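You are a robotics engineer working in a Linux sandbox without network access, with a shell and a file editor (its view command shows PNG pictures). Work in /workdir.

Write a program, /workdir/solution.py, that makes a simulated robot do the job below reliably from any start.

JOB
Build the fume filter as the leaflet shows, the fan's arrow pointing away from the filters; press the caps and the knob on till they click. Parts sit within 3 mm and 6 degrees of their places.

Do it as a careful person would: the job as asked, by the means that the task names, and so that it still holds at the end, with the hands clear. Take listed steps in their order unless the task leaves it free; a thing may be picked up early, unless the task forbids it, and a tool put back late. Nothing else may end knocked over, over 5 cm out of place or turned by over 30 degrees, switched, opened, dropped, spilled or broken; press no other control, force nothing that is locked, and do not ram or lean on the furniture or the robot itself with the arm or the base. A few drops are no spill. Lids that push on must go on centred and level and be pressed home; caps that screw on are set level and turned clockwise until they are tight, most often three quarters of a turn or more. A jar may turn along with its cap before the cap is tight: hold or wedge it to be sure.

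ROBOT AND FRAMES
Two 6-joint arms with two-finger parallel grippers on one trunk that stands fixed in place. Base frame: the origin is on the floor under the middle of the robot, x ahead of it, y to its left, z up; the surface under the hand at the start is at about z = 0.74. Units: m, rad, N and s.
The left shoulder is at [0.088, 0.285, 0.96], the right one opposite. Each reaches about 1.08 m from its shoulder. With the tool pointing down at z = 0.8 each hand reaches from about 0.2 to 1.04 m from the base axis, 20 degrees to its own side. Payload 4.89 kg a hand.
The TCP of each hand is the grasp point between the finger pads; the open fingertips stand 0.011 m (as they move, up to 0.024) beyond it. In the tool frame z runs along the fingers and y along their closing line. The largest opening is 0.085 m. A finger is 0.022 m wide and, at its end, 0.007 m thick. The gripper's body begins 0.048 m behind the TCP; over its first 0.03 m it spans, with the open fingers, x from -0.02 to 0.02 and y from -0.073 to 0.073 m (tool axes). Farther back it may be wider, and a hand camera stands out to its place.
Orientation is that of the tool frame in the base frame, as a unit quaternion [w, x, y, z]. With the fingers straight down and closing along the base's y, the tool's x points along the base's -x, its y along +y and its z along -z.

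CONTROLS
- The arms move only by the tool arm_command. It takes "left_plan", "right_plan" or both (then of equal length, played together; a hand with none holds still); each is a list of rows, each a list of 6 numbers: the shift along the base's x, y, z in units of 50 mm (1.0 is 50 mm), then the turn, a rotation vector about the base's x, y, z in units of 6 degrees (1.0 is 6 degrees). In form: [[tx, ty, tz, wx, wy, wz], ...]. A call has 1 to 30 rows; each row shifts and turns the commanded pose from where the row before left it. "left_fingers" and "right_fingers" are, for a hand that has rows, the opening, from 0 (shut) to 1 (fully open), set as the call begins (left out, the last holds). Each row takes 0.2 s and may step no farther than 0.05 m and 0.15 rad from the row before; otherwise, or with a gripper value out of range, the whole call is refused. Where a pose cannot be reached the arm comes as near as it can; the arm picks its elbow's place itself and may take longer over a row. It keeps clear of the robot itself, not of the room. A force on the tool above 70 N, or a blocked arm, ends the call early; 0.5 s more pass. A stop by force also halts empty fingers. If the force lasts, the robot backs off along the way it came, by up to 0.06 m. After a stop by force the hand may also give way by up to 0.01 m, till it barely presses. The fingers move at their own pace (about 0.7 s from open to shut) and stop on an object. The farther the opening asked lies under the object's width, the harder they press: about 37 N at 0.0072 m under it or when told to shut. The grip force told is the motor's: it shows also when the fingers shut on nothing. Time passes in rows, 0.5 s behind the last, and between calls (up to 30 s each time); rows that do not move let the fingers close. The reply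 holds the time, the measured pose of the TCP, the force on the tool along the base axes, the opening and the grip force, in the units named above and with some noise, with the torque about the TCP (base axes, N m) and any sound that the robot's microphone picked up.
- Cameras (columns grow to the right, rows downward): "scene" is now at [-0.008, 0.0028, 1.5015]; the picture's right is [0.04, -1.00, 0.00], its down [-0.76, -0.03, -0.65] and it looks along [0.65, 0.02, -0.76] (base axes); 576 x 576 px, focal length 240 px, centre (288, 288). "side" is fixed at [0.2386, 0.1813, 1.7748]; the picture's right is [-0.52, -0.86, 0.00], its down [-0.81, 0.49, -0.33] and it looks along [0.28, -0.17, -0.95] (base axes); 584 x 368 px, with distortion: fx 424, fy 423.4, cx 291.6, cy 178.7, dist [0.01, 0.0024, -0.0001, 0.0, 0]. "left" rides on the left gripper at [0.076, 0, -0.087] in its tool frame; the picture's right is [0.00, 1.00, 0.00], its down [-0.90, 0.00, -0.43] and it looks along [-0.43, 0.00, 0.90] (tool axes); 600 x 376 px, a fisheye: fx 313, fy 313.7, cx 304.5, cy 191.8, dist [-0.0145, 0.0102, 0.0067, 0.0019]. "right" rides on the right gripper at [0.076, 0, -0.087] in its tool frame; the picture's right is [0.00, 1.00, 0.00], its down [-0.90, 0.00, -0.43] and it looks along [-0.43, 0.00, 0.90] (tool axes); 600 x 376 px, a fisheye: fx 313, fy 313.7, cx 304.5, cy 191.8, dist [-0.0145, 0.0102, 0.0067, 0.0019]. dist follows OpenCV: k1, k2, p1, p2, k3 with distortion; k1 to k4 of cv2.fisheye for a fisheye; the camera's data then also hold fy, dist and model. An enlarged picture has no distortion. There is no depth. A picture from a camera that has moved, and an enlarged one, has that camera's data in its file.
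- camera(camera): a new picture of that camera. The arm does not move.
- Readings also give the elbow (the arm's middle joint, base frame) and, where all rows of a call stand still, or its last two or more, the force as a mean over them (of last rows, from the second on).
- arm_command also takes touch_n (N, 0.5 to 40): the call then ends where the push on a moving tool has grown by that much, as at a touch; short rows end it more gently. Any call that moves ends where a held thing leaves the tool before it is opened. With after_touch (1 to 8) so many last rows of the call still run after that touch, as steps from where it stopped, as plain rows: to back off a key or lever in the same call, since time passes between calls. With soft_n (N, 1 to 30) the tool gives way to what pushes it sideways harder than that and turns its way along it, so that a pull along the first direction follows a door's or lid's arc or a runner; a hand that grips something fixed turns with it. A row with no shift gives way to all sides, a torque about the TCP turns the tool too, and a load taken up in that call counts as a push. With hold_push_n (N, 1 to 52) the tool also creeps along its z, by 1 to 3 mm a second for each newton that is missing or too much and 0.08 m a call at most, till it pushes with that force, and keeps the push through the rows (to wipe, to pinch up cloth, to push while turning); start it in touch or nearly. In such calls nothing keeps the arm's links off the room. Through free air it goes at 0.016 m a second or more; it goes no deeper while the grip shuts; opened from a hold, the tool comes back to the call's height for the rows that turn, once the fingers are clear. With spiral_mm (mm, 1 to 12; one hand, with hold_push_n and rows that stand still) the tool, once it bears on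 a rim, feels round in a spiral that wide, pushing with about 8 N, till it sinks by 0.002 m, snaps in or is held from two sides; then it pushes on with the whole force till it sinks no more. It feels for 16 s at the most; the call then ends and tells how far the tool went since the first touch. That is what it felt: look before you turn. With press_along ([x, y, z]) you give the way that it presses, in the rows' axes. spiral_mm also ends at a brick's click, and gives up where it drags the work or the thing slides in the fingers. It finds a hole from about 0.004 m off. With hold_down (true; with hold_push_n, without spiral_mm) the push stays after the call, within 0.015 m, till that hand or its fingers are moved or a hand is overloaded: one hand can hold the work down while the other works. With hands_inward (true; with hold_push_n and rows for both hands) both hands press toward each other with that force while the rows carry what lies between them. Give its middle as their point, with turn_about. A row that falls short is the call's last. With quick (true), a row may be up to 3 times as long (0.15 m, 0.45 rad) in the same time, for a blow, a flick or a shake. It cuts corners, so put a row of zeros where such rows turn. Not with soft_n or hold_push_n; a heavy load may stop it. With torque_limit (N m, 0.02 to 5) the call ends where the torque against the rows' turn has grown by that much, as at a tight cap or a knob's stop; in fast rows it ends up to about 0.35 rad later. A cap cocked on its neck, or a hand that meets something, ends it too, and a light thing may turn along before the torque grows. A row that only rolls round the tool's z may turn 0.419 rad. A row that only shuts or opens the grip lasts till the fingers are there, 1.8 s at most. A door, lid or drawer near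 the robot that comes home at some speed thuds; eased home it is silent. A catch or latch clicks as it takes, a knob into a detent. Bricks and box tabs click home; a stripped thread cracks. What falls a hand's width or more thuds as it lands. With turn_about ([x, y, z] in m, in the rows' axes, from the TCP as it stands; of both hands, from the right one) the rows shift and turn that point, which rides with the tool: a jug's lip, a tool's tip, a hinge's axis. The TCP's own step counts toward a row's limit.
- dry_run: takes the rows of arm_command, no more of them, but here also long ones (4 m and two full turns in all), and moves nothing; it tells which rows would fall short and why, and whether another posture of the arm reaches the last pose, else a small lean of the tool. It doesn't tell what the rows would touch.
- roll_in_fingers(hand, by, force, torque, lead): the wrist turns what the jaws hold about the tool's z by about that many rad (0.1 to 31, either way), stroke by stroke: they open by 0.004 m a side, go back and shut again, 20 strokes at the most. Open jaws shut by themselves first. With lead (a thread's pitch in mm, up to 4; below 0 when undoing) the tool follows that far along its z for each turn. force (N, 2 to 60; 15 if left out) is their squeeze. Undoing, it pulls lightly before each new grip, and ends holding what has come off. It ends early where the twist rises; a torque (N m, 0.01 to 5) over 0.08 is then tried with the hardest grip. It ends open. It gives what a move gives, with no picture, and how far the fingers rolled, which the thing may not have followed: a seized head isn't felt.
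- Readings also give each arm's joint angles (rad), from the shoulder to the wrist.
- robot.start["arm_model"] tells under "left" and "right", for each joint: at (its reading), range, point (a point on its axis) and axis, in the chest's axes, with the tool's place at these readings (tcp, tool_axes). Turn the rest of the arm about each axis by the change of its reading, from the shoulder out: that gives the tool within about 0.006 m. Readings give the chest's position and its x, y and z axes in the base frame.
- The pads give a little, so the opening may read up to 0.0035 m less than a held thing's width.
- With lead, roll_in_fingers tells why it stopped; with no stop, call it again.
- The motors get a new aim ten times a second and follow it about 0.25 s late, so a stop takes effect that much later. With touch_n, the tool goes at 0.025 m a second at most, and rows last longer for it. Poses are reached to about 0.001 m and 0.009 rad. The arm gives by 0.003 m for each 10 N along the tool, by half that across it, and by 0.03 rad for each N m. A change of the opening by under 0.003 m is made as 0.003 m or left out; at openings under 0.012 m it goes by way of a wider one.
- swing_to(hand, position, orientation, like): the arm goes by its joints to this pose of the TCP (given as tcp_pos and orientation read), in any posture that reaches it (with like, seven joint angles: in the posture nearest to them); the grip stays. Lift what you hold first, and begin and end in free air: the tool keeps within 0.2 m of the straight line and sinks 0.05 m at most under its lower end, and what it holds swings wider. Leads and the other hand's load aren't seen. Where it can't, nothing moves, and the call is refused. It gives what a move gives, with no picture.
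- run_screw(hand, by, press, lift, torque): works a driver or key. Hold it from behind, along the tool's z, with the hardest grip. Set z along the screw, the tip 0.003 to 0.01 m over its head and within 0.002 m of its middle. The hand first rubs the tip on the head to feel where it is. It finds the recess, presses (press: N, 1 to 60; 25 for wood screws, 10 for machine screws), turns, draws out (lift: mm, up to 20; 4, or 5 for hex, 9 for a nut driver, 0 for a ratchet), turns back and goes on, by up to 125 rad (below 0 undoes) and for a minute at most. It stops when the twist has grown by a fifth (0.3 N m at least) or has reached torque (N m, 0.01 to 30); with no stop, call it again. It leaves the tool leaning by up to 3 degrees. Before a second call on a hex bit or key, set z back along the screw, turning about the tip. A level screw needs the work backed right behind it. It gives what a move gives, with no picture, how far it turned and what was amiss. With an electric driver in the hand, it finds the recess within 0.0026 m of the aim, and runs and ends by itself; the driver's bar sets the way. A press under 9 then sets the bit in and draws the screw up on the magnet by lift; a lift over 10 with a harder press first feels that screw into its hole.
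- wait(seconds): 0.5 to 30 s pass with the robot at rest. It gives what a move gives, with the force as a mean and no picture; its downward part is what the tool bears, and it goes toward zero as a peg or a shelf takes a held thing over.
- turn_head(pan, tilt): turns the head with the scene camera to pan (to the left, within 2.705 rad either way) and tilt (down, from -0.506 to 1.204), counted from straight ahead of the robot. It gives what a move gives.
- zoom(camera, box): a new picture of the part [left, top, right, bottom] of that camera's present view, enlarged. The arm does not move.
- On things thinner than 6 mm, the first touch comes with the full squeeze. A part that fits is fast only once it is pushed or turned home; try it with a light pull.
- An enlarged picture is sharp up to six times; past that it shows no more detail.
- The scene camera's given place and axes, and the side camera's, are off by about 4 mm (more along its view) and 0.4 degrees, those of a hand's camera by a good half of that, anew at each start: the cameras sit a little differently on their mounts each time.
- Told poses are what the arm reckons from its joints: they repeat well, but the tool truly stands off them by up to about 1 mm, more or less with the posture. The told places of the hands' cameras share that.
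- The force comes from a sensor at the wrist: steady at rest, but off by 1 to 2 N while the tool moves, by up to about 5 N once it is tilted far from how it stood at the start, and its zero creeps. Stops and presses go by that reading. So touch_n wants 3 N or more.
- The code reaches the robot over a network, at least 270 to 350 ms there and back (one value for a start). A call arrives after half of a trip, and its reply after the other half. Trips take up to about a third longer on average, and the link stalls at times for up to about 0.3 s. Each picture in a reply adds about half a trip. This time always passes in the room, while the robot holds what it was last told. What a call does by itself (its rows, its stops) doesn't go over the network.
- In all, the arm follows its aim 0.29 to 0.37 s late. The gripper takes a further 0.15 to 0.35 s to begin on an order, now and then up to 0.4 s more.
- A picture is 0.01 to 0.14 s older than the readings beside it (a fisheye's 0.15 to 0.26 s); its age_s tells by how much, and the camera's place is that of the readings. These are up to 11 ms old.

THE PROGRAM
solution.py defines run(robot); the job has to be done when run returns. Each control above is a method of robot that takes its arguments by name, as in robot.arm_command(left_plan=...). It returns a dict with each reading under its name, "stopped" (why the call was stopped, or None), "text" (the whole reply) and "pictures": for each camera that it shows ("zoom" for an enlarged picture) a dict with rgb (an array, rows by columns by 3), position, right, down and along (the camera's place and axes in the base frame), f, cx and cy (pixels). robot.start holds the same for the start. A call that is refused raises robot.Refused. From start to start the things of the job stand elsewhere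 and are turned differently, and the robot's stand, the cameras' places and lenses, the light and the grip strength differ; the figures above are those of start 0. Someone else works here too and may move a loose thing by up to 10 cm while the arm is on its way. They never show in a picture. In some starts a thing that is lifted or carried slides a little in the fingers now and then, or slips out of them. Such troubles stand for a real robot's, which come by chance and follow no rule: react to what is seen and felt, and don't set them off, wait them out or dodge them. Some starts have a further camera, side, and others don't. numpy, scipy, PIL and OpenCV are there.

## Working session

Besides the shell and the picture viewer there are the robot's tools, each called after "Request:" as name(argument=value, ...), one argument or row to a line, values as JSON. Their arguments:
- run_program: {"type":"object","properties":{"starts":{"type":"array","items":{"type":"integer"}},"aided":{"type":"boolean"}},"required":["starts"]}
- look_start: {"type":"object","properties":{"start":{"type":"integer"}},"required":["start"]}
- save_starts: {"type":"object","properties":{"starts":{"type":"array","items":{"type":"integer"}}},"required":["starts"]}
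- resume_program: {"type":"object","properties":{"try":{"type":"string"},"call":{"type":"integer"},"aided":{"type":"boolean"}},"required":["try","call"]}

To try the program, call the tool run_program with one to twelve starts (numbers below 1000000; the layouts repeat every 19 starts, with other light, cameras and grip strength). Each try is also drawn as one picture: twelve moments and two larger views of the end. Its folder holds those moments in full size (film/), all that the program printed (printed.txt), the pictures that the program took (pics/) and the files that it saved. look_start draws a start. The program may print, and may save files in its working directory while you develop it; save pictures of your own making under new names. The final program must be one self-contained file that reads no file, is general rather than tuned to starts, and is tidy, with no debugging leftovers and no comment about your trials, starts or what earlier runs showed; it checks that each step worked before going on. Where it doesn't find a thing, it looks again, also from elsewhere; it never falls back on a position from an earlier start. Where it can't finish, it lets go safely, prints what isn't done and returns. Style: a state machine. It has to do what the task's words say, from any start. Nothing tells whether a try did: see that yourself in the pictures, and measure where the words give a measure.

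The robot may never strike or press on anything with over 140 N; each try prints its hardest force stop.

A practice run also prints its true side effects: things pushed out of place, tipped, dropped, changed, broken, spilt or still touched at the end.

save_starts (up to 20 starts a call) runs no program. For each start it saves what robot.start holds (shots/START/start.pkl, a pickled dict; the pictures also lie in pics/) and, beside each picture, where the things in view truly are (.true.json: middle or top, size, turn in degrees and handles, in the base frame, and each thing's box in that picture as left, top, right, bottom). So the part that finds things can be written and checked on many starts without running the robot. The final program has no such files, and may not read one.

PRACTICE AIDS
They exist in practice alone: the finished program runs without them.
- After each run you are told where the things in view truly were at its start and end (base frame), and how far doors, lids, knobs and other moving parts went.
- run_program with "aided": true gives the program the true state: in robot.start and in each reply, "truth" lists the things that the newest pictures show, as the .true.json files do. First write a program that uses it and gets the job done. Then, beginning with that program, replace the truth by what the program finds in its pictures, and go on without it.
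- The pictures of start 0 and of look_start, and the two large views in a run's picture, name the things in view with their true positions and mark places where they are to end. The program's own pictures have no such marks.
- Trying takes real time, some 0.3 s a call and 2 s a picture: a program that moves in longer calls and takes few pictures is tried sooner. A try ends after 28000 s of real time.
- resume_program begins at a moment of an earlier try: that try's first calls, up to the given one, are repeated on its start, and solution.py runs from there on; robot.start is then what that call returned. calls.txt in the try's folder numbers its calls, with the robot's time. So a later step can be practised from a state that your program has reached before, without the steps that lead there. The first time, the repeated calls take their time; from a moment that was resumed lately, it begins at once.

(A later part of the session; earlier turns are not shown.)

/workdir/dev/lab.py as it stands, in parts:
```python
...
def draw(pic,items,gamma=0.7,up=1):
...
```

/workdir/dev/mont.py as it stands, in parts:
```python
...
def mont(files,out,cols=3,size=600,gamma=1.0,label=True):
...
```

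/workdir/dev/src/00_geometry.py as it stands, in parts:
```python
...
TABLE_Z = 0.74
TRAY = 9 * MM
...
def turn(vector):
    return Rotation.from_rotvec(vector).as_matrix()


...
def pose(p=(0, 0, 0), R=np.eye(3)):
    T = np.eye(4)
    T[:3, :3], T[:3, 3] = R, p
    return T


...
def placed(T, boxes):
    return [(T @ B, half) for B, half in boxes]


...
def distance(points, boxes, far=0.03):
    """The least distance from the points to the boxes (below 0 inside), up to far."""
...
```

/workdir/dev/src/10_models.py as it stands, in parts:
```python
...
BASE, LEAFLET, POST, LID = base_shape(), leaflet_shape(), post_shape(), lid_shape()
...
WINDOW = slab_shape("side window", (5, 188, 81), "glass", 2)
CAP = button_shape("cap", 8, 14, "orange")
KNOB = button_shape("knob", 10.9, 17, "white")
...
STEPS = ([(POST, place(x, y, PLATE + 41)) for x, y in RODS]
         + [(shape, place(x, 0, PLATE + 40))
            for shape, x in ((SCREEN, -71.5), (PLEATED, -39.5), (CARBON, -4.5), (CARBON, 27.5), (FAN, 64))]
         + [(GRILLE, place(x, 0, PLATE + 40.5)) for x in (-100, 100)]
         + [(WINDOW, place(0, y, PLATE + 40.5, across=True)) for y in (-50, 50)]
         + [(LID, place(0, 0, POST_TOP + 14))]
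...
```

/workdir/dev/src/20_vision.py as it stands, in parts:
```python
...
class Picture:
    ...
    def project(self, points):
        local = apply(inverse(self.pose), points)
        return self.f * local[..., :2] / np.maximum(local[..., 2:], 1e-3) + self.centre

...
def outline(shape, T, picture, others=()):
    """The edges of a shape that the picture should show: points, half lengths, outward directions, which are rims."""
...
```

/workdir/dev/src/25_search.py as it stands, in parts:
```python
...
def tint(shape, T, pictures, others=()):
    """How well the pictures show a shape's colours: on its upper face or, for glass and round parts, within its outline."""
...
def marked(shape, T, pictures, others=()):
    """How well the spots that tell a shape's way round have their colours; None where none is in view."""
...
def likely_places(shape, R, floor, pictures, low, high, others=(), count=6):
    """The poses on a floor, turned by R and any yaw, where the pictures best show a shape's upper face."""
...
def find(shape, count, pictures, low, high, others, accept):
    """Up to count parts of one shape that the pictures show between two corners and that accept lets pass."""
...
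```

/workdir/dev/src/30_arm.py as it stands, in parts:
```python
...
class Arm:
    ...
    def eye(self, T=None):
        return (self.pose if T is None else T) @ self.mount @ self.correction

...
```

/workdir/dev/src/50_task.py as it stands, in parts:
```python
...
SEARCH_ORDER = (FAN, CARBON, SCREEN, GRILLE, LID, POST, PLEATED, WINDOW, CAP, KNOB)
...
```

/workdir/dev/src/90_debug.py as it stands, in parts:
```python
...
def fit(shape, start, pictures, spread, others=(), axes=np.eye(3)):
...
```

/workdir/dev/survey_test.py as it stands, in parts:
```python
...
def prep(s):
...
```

View /workdir/start0/pics/000_side.png

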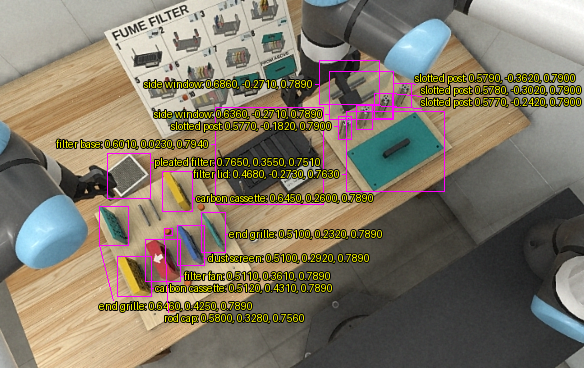

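```bash
cd /workdir && cat dev/survey_test.py dev/plan_test.py dev/mont.py tools_truth.py; ls runs/012_start0 | grep -v -e fit -e snap; python3 dev/sum.py 012_start0 v; python3 tools_truth.py 9
```

```text
from lab import *
import time
sys.path.insert(0,'/workdir'); os.chdir('/workdir')
from tools_truth import truth
NAMES={'slotted post':POST,'dust screen':SCREEN,'pleated filter':PLEATED,'carbon cassette':CARBON,'filter fan':FAN,'end grille':GRILLE,'side window':WINDOW,'filter lid':LID,'rod cap':CAP}
STARTS=[19,21,22,24,26,27,29,30,31,35,36,37]
def prep(s):
    d=load8(f'/workdir/runs/010_start{s}/data.pkl'); sc=[d['pics'][0]['pic']]; B=d['B']
    d['Lq'],L=likely_places(LEAFLET,np.eye(3),TABLE_Z,sc,B[:2,3]+[.08,-.18],B[:2,3]+[.3,.18])[0]
    for h in('left','right'): B,n=calibrate(d['cams'][h],[p['pic'] for p in d['pics'] if p['hand']==h and p['tag']=='roll'],B,(20,20,.01,.01,.01,5))
    d['B'],d['L']=B,L; d['P']=[p['pic'] for p in d['pics'] if p['tag']=='survey']
    d['true']={}
    for t in truth(s%19):
        if t['name'] in NAMES: d['true'].setdefault(NAMES[t['name']],[]).append(t)
    return d
from lab import *
import time
sys.path.insert(0,'/workdir'); os.chdir('/workdir')
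from tools_truth import truth
from survey_test import NAMES
NAMES={k:next(s for s in (POST,SCREEN,PLEATED,CARBON,FAN,GRILLE,WINDOW,LID,CAP) if s.name==v.name) for k,v in NAMES.items()}
class R: pass
for s in map(int,sys.argv[1:]):
    t0=time.time()
    r=R(); r.start=pickle.load(open(f'shots/{s}/start.pkl','rb')); arms=[Arm(r,'left'),Arm(r,'right')]
    loose=[]
    for t in truth(s):
        Rz=turn(np.radians(t['yaw'])*Z)
        if t['name']=='filter base': B=pose(np.r_[t['centre'][:2],TABLE_Z]+Rz@[0,.022,0],Rz)
        elif t['name'] in NAMES: loose.append(Part(NAMES[t['name']],pose(t['centre'],Rz@(turn(np.pi/2*Y) if t['tilt']>80 else np.eye(3))),np.zeros((0,3))))
    for a in arms: a.middle=B[1,3]
    L=pose(B[:3,3]+[.15,0,0]); built=[]; out=[]
    cap=next((p for p in loose if p.shape is CAP),None)
    cp=cap.pose if cap else pose(B[:3,3]+[-.1,.3,.016])
    order=list(dict.fromkeys(sh for sh,_ in STEPS))
    for shape,at in sorted(STEPS,key=lambda st:(order.index(st[0]),-(B@st[1])[0,3] if st[0] is not CARBON else 0)):
        cands=[p for p in loose if p.shape is shape] or [Part(shape,cp.copy(),np.zeros((0,3)))]
        txt=''
        for hop in range(5):
            fixed=placed(B,BASE.boxes)+placed(L,LEAFLET.boxes)+[b for sh,a in built for b in placed(B@a,sh.boxes)]
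            oth=lambda p: fixed+[b for q in loose if q is not p for b in q.boxes]
            m=min((plan(p,B@at,arms,oth(p),None,[]) for p in cands),key=lambda m:m.cost)
            if m.cost>4.5: m=min((plan(p,B@at,arms,oth(p),B[:3,3]+[-.19,0,0],[]) for p in cands[:1]+[m.part]),key=lambda m:m.cost)
            tl=lambda T:int(round(np.degrees(np.arccos(min(1,-(T@m.grasp.tool)[2,2])))))
            txt+=f'{m.arm.name[0]}{tl(m.start) or ""}'+('' if m.cost<4 else f'({m.cost:.0f})')+('' if m.final else '>')
            if m.final or not np.isfinite(m.cost): break
            m.part.pose=m.goal; cands=[m.part]
        out.append(shape.name.split()[-1][:3]+':'+txt); built.append((shape,at))
        if m.part in loose: loose.remove(m.part)
    print(s,round(time.time()-t0),' '.join(out),flush=True)
import sys,cv2,numpy as np,glob
def mont(files,out,cols=3,size=600,gamma=1.0,label=True):
    ims=[]
    for f in files:
        im=cv2.imread(f) if isinstance(f,str) else f
        s=size/max(im.shape[:2]); im=cv2.resize(im,None,fx=s,fy=s,interpolation=cv2.INTER_AREA if s<1 else cv2.INTER_CUBIC)
        if gamma!=1: im=(255*(im/255.)**gamma).astype(np.uint8)
        im=im.copy()
        if label and isinstance(f,str): cv2.putText(im,f.split('/')[-1][:-4],(4,16),0,0.5,(0,255,255),1)
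        ims.append(im)
    H=max(i.shape[0] for i in ims); W=max(i.shape[1] for i in ims)
    ims=[cv2.copyMakeBorder(i,0,H-i.shape[0],0,W-i.shape[1],0) for i in ims]
    cols=min(cols,len(ims))
    while len(ims)%cols: ims.append(ims[0]*0)
    cv2.imwrite(out,np.vstack([np.hstack(ims[i:i+cols]) for i in range(0,len(ims),cols)]))
if __name__=='__main__':
    # run cols size gamma nums...
    run=glob.glob(f'/workdir/runs/{sys.argv[1]}*')[0]
    fs=[]
    for n in sys.argv[5:]: fs+=sorted(glob.glob(f'{run}/pics/{int(n):03d}_*.png'))
    mont(fs,'/workdir/pics/m.png',int(sys.argv[2]),int(sys.argv[3]),float(sys.argv[4]))
import json,glob,pickle,sys
def truth(s):
    seen={}
    for f in sorted(glob.glob(f'shots/{s}/pics/*.true.json')):
        for t in json.load(open(f))['things']:
            seen[(t['name'],tuple(t['centre']))]=t
    return sorted(seen.values(),key=lambda t:(t['name'],t['centre']))
if __name__=='__main__':
    for s in map(int,sys.argv[1:]):
        d=pickle.load(open(f'shots/{s}/start.pkl','rb'))
        print('==',s,d['left_tcp_pos'],d['right_tcp_pos'],d['chest position'],d['head pan, tilt'])
        for t in truth(s):
            print('  ',t['name'],t['centre'],t['size'],t['yaw'],t['tilt'],{k:v for k,v in t.items() if k not in('name','centre','size','yaw','tilt','box','foot_top_z')} or '')
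calls.txt
film
film.png
log.txt
pics
printed.txt
solution.py
012_start0 
 0 post #39: r0 a.83 h0.7 c.76[ 0.02 0.09 0.54 -0.26 -0.04 -0.38] 
 1 post #67: r0 a.81 h-0.1 c.79[ 0.58 0.54 -0.54 0.23 -0.15 0.19] 
 2 post #97: r0 a.83 h-0.1 c.79[ 0.65 0.11 -0.51 -0.37 -0.2 0.16] 
 3 post #121: r0 a.82 h-0.1 c.83[-0.78 0.48 -2.1 0.16 -0.45 -0.76] 
 4 screen #151: l0 a.95 h-0.1 c.96[ 0.17 -0.17 -0.38 0.04 -0.06 -0.05] 
 5 filter #177: l45> a.91 SET_DOWN#184 l45 a.88 h-0.1 c.94[-0.45 0.36 -0.61 0.06 -0.24 -0.05] 
 6 cassette #218: l0 a.94 h-0.1 c.96[ 0.07 0.09 -0.37 0.03 -0.13 0.17] 
 7 cassette #241: l0 a.95 h0.0 c.95[ 0.56 -0.33 -0.46 0.11 0.01 0.17] 
 8 fan #269: l0 a.96 h-0.2 c.95[-0.27 0.05 -0.65 -0.05 -0.03 -0.04] 
 9 grille #294: l0 a.87 h0.2 c.99[ 0.01 -0.17 0.02 0.06 0. -0.16] 
 10 grille #322: l0 a.90 h0.7 c.99[ 0.29 0.35 0.9 -0.13 0.13 0.05] 
 11 window #348: r0 a.67 h14.0 c.92[ 0.45 0.02 0.76 -0.02 0.16 -0.17] 
 12 window #377: r0 a.71 h14.5 c.86[-0.27 0.16 2.73 0.05 -0.09 0.15] 
 13 lid #404: r0 a.97 h-0.6 c.94[-0.43 0.51 -0.37 0.07 -0.2 -0.28] 
 14 cap #430: l0 a.77 SOUND h-1.5 c.75[ 0.06 -0.07 0.16 0.01 0.1 -0.12] 
 15 cap #456: l0 a.77 SOUND h-2.3 c.73[ 0.06 0.31 0.33 0.05 0.03 0.27] 
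 16 cap #480: l10 a.75 SOUND h-6.4 c.69[ 0.05 -0.12 -0.88 -0.02 0.08 -0.29] 
 17 cap #509: l20 a.86 SOUND h-5.4 c.82[-0.15 0.06 -1.26 -0.01 -0.02 0. ] 
 18 knob #535: l10 a.79 SOUND h-4.5 c.70[ 0.08 -0.18 0.11 -0.01 -0.01 0.16] 
 19  #561: FINISH#561
== 9 [0.6454, 0.3107, 1.0749] [0.633, -0.2734, 1.1259] [0.0, -0.0001, 0.96] [-0.134, 0.97]
   carbon cassette [0.57, 0.338, 0.789] [0.016, 0.086, 0.08] -91.0 0 
   carbon cassette [0.701, 0.165, 0.789] [0.016, 0.086, 0.08] -91.0 0 
   dust screen [0.567, 0.198, 0.789] [0.01, 0.086, 0.08] -91.0 0 
   end grille [0.565, 0.138, 0.789] [0.005, 0.088, 0.081] -91.0 0 
   end grille [0.705, 0.33, 0.789] [0.005, 0.088, 0.081] -91.0 0 
   filter base [0.632, -0.07, 0.794] [0.236, 0.18, 0.108] -90.0 0 
   filter fan [0.568, 0.268, 0.789] [0.025, 0.086, 0.08] 89.0 0 
   filter lid [0.525, -0.353, 0.763] [0.224, 0.124, 0.028] -94.0 0 
   pleated filter [0.703, 0.25, 0.789] [0.022, 0.086, 0.08] -91.0 0 
   rod cap [0.48, 0.345, 0.756] [0.016, 0.016, 0.014] -91.0 0 
   side window [0.693, -0.364, 0.789] [0.005, 0.188, 0.081] -4.0 0 
   side window [0.742, -0.367, 0.789] [0.005, 0.188, 0.081] -4.0 0 
   slotted post [0.629, -0.45, 0.79] [0.02, 0.02, 0.082] -82.0 0 
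   slotted post [0.633, -0.39, 0.79] [0.02, 0.02, 0.082] -89.0 0 
   slotted post [0.637, -0.33, 0.79] [0.02, 0.02, 0.082] -96.0 0 
   slotted post [0.64, -0.271, 0.79] [0.02, 0.02, 0.082] -103.0 0 
```

View /workdir/runs/012_start0/film.png

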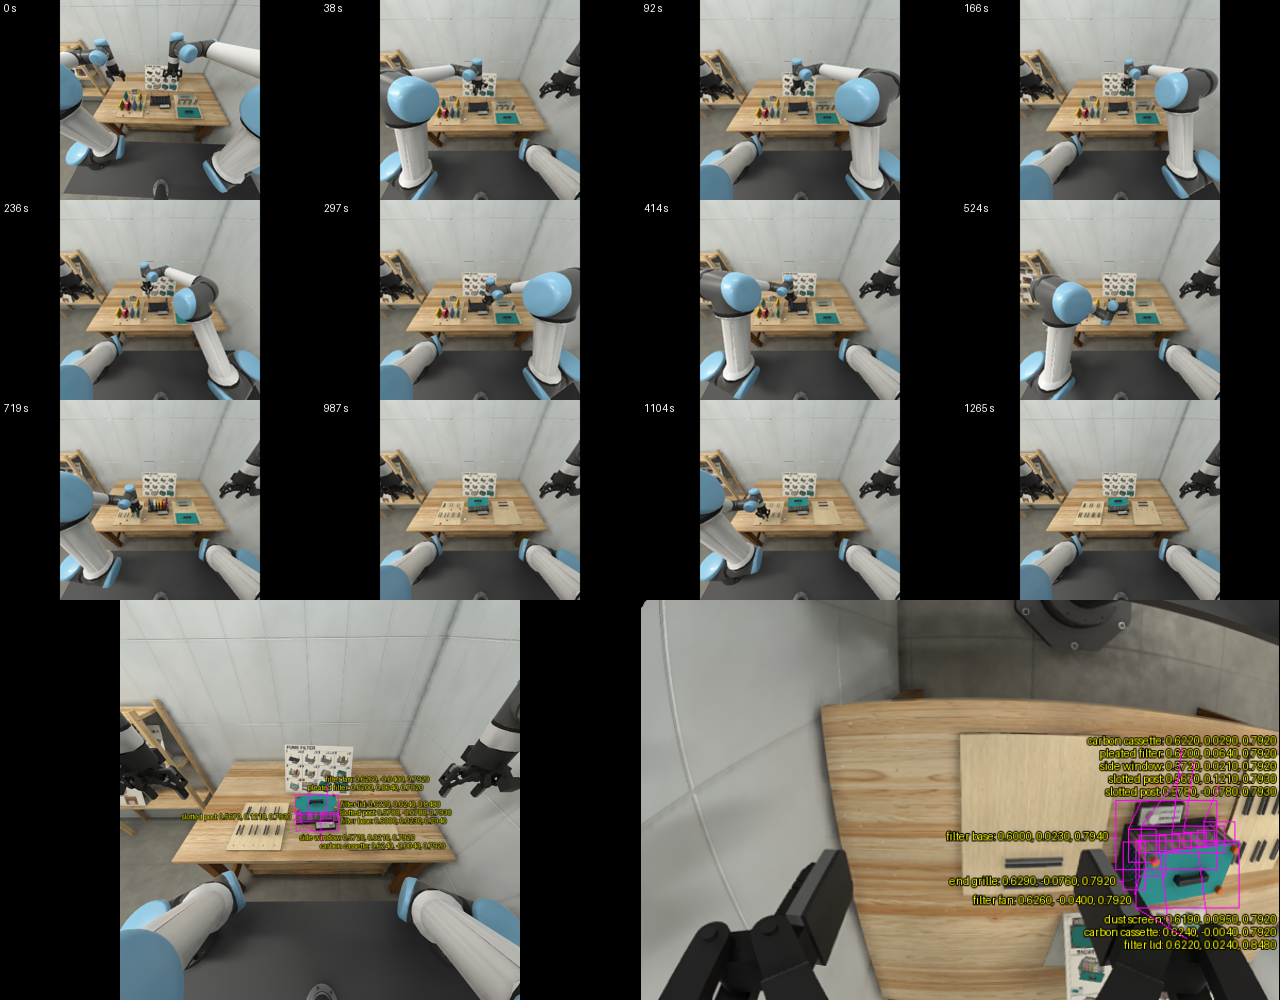

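```bash
cd /workdir && cat runs/012_start0/printed.txt | cut -c1-600; python3 dev/sum.py 012_start41 v;  python3 dev/sum.py 012_start47 v; ls runs/012_start0/film
```

```text
end t=1265 calls=562 pics=133 cpu=158
012_start41 
 0 post #37: r10 a.79 h-0.0 c.76[-0.06 -0.04 0.41 -0.14 0.15 -0.21] 
 1 post #64: l20 a.86 h-0.4 c.78[-0.03 0.09 0.09 0.11 -0.01 0.5 ] 
 2 post #91: r0 a.83 RECOVER#99 SEARCH#99 r0 a.84 h2.0 c.82[ 0.52 -0.37 -0.28 -0.21 -0.28 0.18] 
 3 post #137: r45 a.77 h0.2 c.76[-0.4 0.28 0.37 -0.13 0.58 -0.04] 
 4 screen #165: l0 a.96 h0.1 c.96[ 0.37 -0.19 -0.13 -0. 0. 0.25] 
 5 filter #189: l0 a.91 MISS 17.3 h0.0 c.98[-0.07 -0.05 -0.31 0.06 -0.13 0.22] 
 6 cassette #226: l0 a.96 h-0.1 c.96[ 0.25 0.21 -0.2 0.02 -0.09 0.44] 
 7 cassette #252: l10 a.94 RECOVER#259 SEARCH#259 l10 a.95 h-0.2 c.97[ 0.09 0.06 -0.57 0.11 -0.1 0.3 ] 
 8 fan #290: l45> a.96 SET_DOWN#297 r45> a.69 SET_DOWN#312 r10 a.71 h-0.5 c.71[ 0.35 0.1 -0.46 0.03 -0.09 0.04] 
 9 grille #342: l10 a.94 h0.0 c.99[-0. 0.03 -0.22 -0.01 -0. 0.5 ] 
 10 grille #368: l0 a.89 h0.5 c.99[-0.03 0.25 -0.18 -0.09 -0.01 -0.23] 
 11 window #394: l20 a.40 CRASH
012_start47 
 0 post #38: r0 a.84 h0.2 c.76[-0.12 -0.2 0.26 -0.18 0.01 0.01] 
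 1 post #64: r0 a.80 h-0.0 c.82[ 0.47 0.55 -0.51 0.35 -0.27 0.21] 
 2 post #88: r0 a.85 h-0.3 c.79[ 0.44 -0.31 -0.38 -0.28 -0.23 -0.08] 
 3 post #115: r0 a.83 h0.1 c.82[-0.56 0.31 -1.63 0.3 -0.46 -0.47] 
 4 screen #143: l0 a.90 h-0.2 c.95[ 0.27 0.09 -0.26 -0.04 -0.02 -0.07] 
 5 filter #168: l0 a.89 h0.1 c.98[-0.2 -0.07 -0.68 0.04 -0.19 0.19] 
 6 cassette #192: l0 a.95 h0.2 c.96[ 0.24 -0.33 -0.42 0.14 -0.04 0.33] 
 7 cassette #218: l0 a.93 h-0.1 c.95[ 0.3 0.04 -0.44 0.03 -0.04 0.21] 
 8 fan #243: l0 a.95 h-0.3 c.96[ 0.15 -0.16 -1.09 0.08 0.04 -0.25] 
 9 grille #269: l0 a.91 h0.0 c.99[ 0. -0.37 0.12 0.13 0. 0.4 ] 
 10 grille #297: l0 a.89 h0.7 c.99[-0. 0.14 -0.16 -0.05 -0. 0.39] 
 11 window #323: r0 a.69 MISS 92.5 MISS 92.8 MISS 91.6 MISS 92.4 MISS 92.4
00_0s.png
01_38s.png
02_92s.png
03_166s.png
04_236s.png
05_297s.png
06_414s.png
07_524s.png
08_719s.png
09_987s.png
10_1104s.png
11_1265s.png
```

```bash
cd /workdir && cat > dev/false_test.py <<'EOF'
from survey_test import *
def crop(pics,shape,T,others):
    best=max(pics,key=lambda p:len(outline(shape,T,p,others)[0]))
    im=draw(best,[(shape,T,others)],up=2); c=(best.project(T[:3,3])*2).astype(int); r=int(max(60,2*1.3*np.linalg.norm(shape.half)*best.f/np.linalg.norm(best.pose[:3,3]-T[:3,3])))
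    im=cv2.copyMakeBorder(im,r,r,r,r,0); return im[c[1]:c[1]+2*r,c[0]:c[0]+2*r]
if __name__=='__main__':
  ims=[]
  for s in sys.argv[1:]:
    d=prep(int(s)); B=d['B']; P=d['P']; others=placed(B,BASE.boxes)+placed(d['L'],LEAFLET.boxes); c=B[:2,3]
    for shape in SEARCH_ORDER:
        n=sum(sh is shape for sh,_ in STEPS)
        parts=find(shape,n+1,P,c+[-.27,-.6],c+[.3,.6],others,lambda T:True)
        for p in parts:
            if abs(p.pose[2,2])<.9 or len(parts)>n and p is parts[-1]:
                im=cv2.resize(crop(P,shape,p.pose,others),(240,240)); cv2.putText(im,f'{s} {shape.name} {p.merit:.2f}',(2,14),0,.45,(0,0,255),1); ims.append(im)
        for p in parts[:n]:
            if shape is not WINDOW: others=others+p.boxes
  mont(ims[:20],'pics/m.png',5,240)
EOF
time dev/py dev/false_test.py 24 36 27 35
```

```text
real	4m22.313s
user	6m18.957s
sys	0m2.631s
```

View /workdir/pics/m.png

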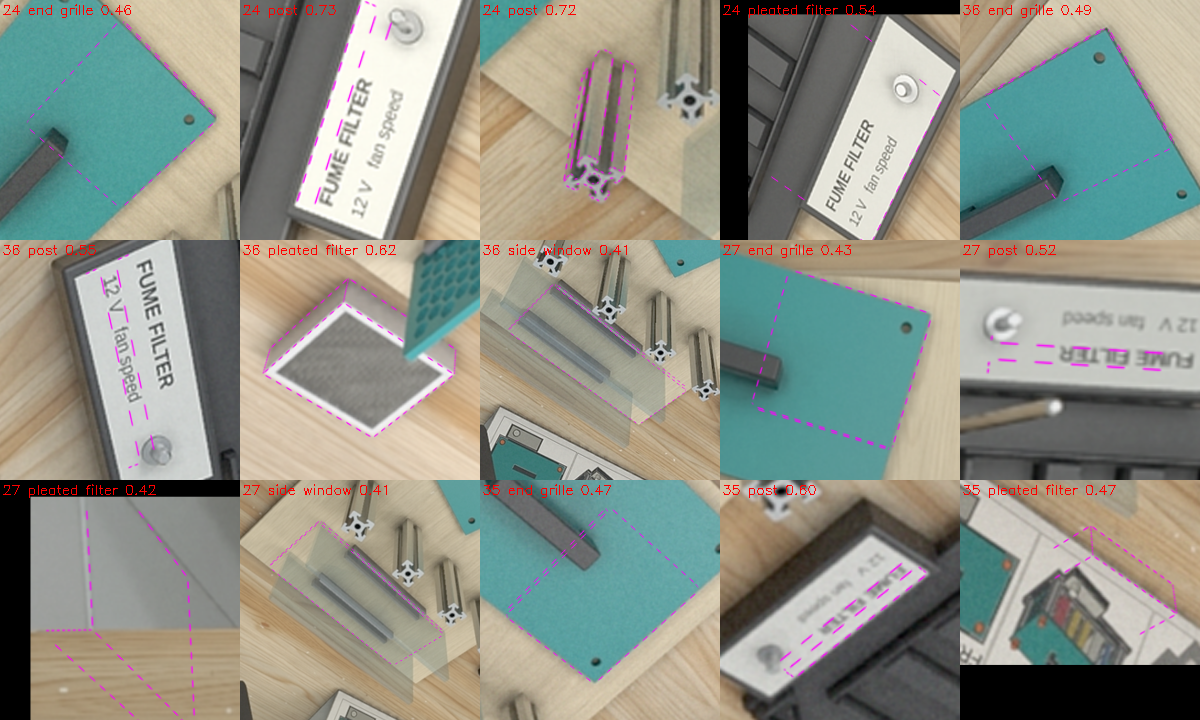

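```bash
cd /workdir && cat > dev/knob_test.py <<'EOF'
from false_test import *
ims=[]
for s in sys.argv[1:]:
    d=prep(int(s)); B=d['B']; P=d['P']; others=placed(B,BASE.boxes)+placed(d['L'],LEAFLET.boxes); c=B[:2,3]
    for sh,ts in d['true'].items():
        if sh not in(WINDOW,CAP):
            for t in ts: others+=placed(pose(t['centre'],turn(np.radians(t['yaw'])*Z)@(turn(np.pi/2*Y) if t['tilt']>80 else np.eye(3))),sh.boxes)
    res=[]
    for floor in(TABLE_Z+TRAY,):
        for k,(sc,T) in enumerate(likely_places(KNOB,np.eye(3),floor,P,c+[-.27,-.6],c+[.3,.6],others,8)):
            if distance(T[None,:3,3],others)<.006: continue
            T,q=fit(KNOB,T,P,(3,3,1.5,1,1,.1),others); res.append((q*tint(KNOB,T,P,others),k,sc,q,tint(KNOB,T,P,others),marked(KNOB,T,P,others) or 0,T))
    res.sort(key=lambda r:-r[0]); print(s,' | '.join('k%d sc%.2f q%.2f t%.2f m%.2f'%r[1:6] for r in res[:3]),flush=True)
    ims.append(cv2.resize(crop(P,KNOB,res[0][-1],others),(200,200)))
mont(ims,'pics/m.png',6,200)
EOF
time dev/py dev/knob_test.py 19 21 22 24 26 27 29 30 31 35 36 37
```

```text
19 k0 sc0.41 q0.59 t0.55 m0.77
21 k0 sc0.41 q0.44 t0.41 m0.83 | k7 sc0.24 q0.26 t0.22 m0.93 | k6 sc0.25 q0.22 t0.17 m0.90
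22 k0 sc0.93 q0.50 t0.70 m1.00 | k5 sc0.30 q0.29 t0.27 m0.85 | k6 sc0.27 q0.28 t0.28 m0.65
24 k0 sc0.56 q0.54 t0.70 m0.96 | k5 sc0.29 q0.21 t0.14 m0.89
26 k0 sc0.80 q0.59 t0.65 m0.99 | k7 sc0.27 q0.16 t0.24 m1.00
27 k0 sc0.89 q0.44 t0.68 m0.98 | k6 sc0.25 q0.37 t0.67 m0.82 | k5 sc0.28 q0.27 t0.25 m0.82
29 k0 sc0.58 q0.55 t0.70 m1.00 | k7 sc0.24 q0.29 t0.13 m0.00 | k6 sc0.26 q0.20 t0.12 m1.00
30 k0 sc0.91 q0.54 t0.77 m1.00 | k4 sc0.30 q0.23 t0.17 m1.00 | k5 sc0.26 q0.16 t0.23 m0.97
31 k0 sc0.61 q0.39 t0.43 m0.99 | k4 sc0.31 q0.23 t0.18 m1.00 | k7 sc0.27 q0.24 t0.12 m0.98
35 k0 sc0.87 q0.48 t0.64 m0.96 | k6 sc0.29 q0.29 t0.33 m0.92 | k4 sc0.30 q0.26 t0.27 m1.00
36 k0 sc0.89 q0.56 t0.74 m1.00 | k7 sc0.33 q0.34 t0.47 m0.46
37 k0 sc0.91 q0.51 t0.71 m1.00 | k4 sc0.24 q0.17 t0.07 m0.96
real	0m27.962s
user	0m40.005s
sys	0m0.535s
```

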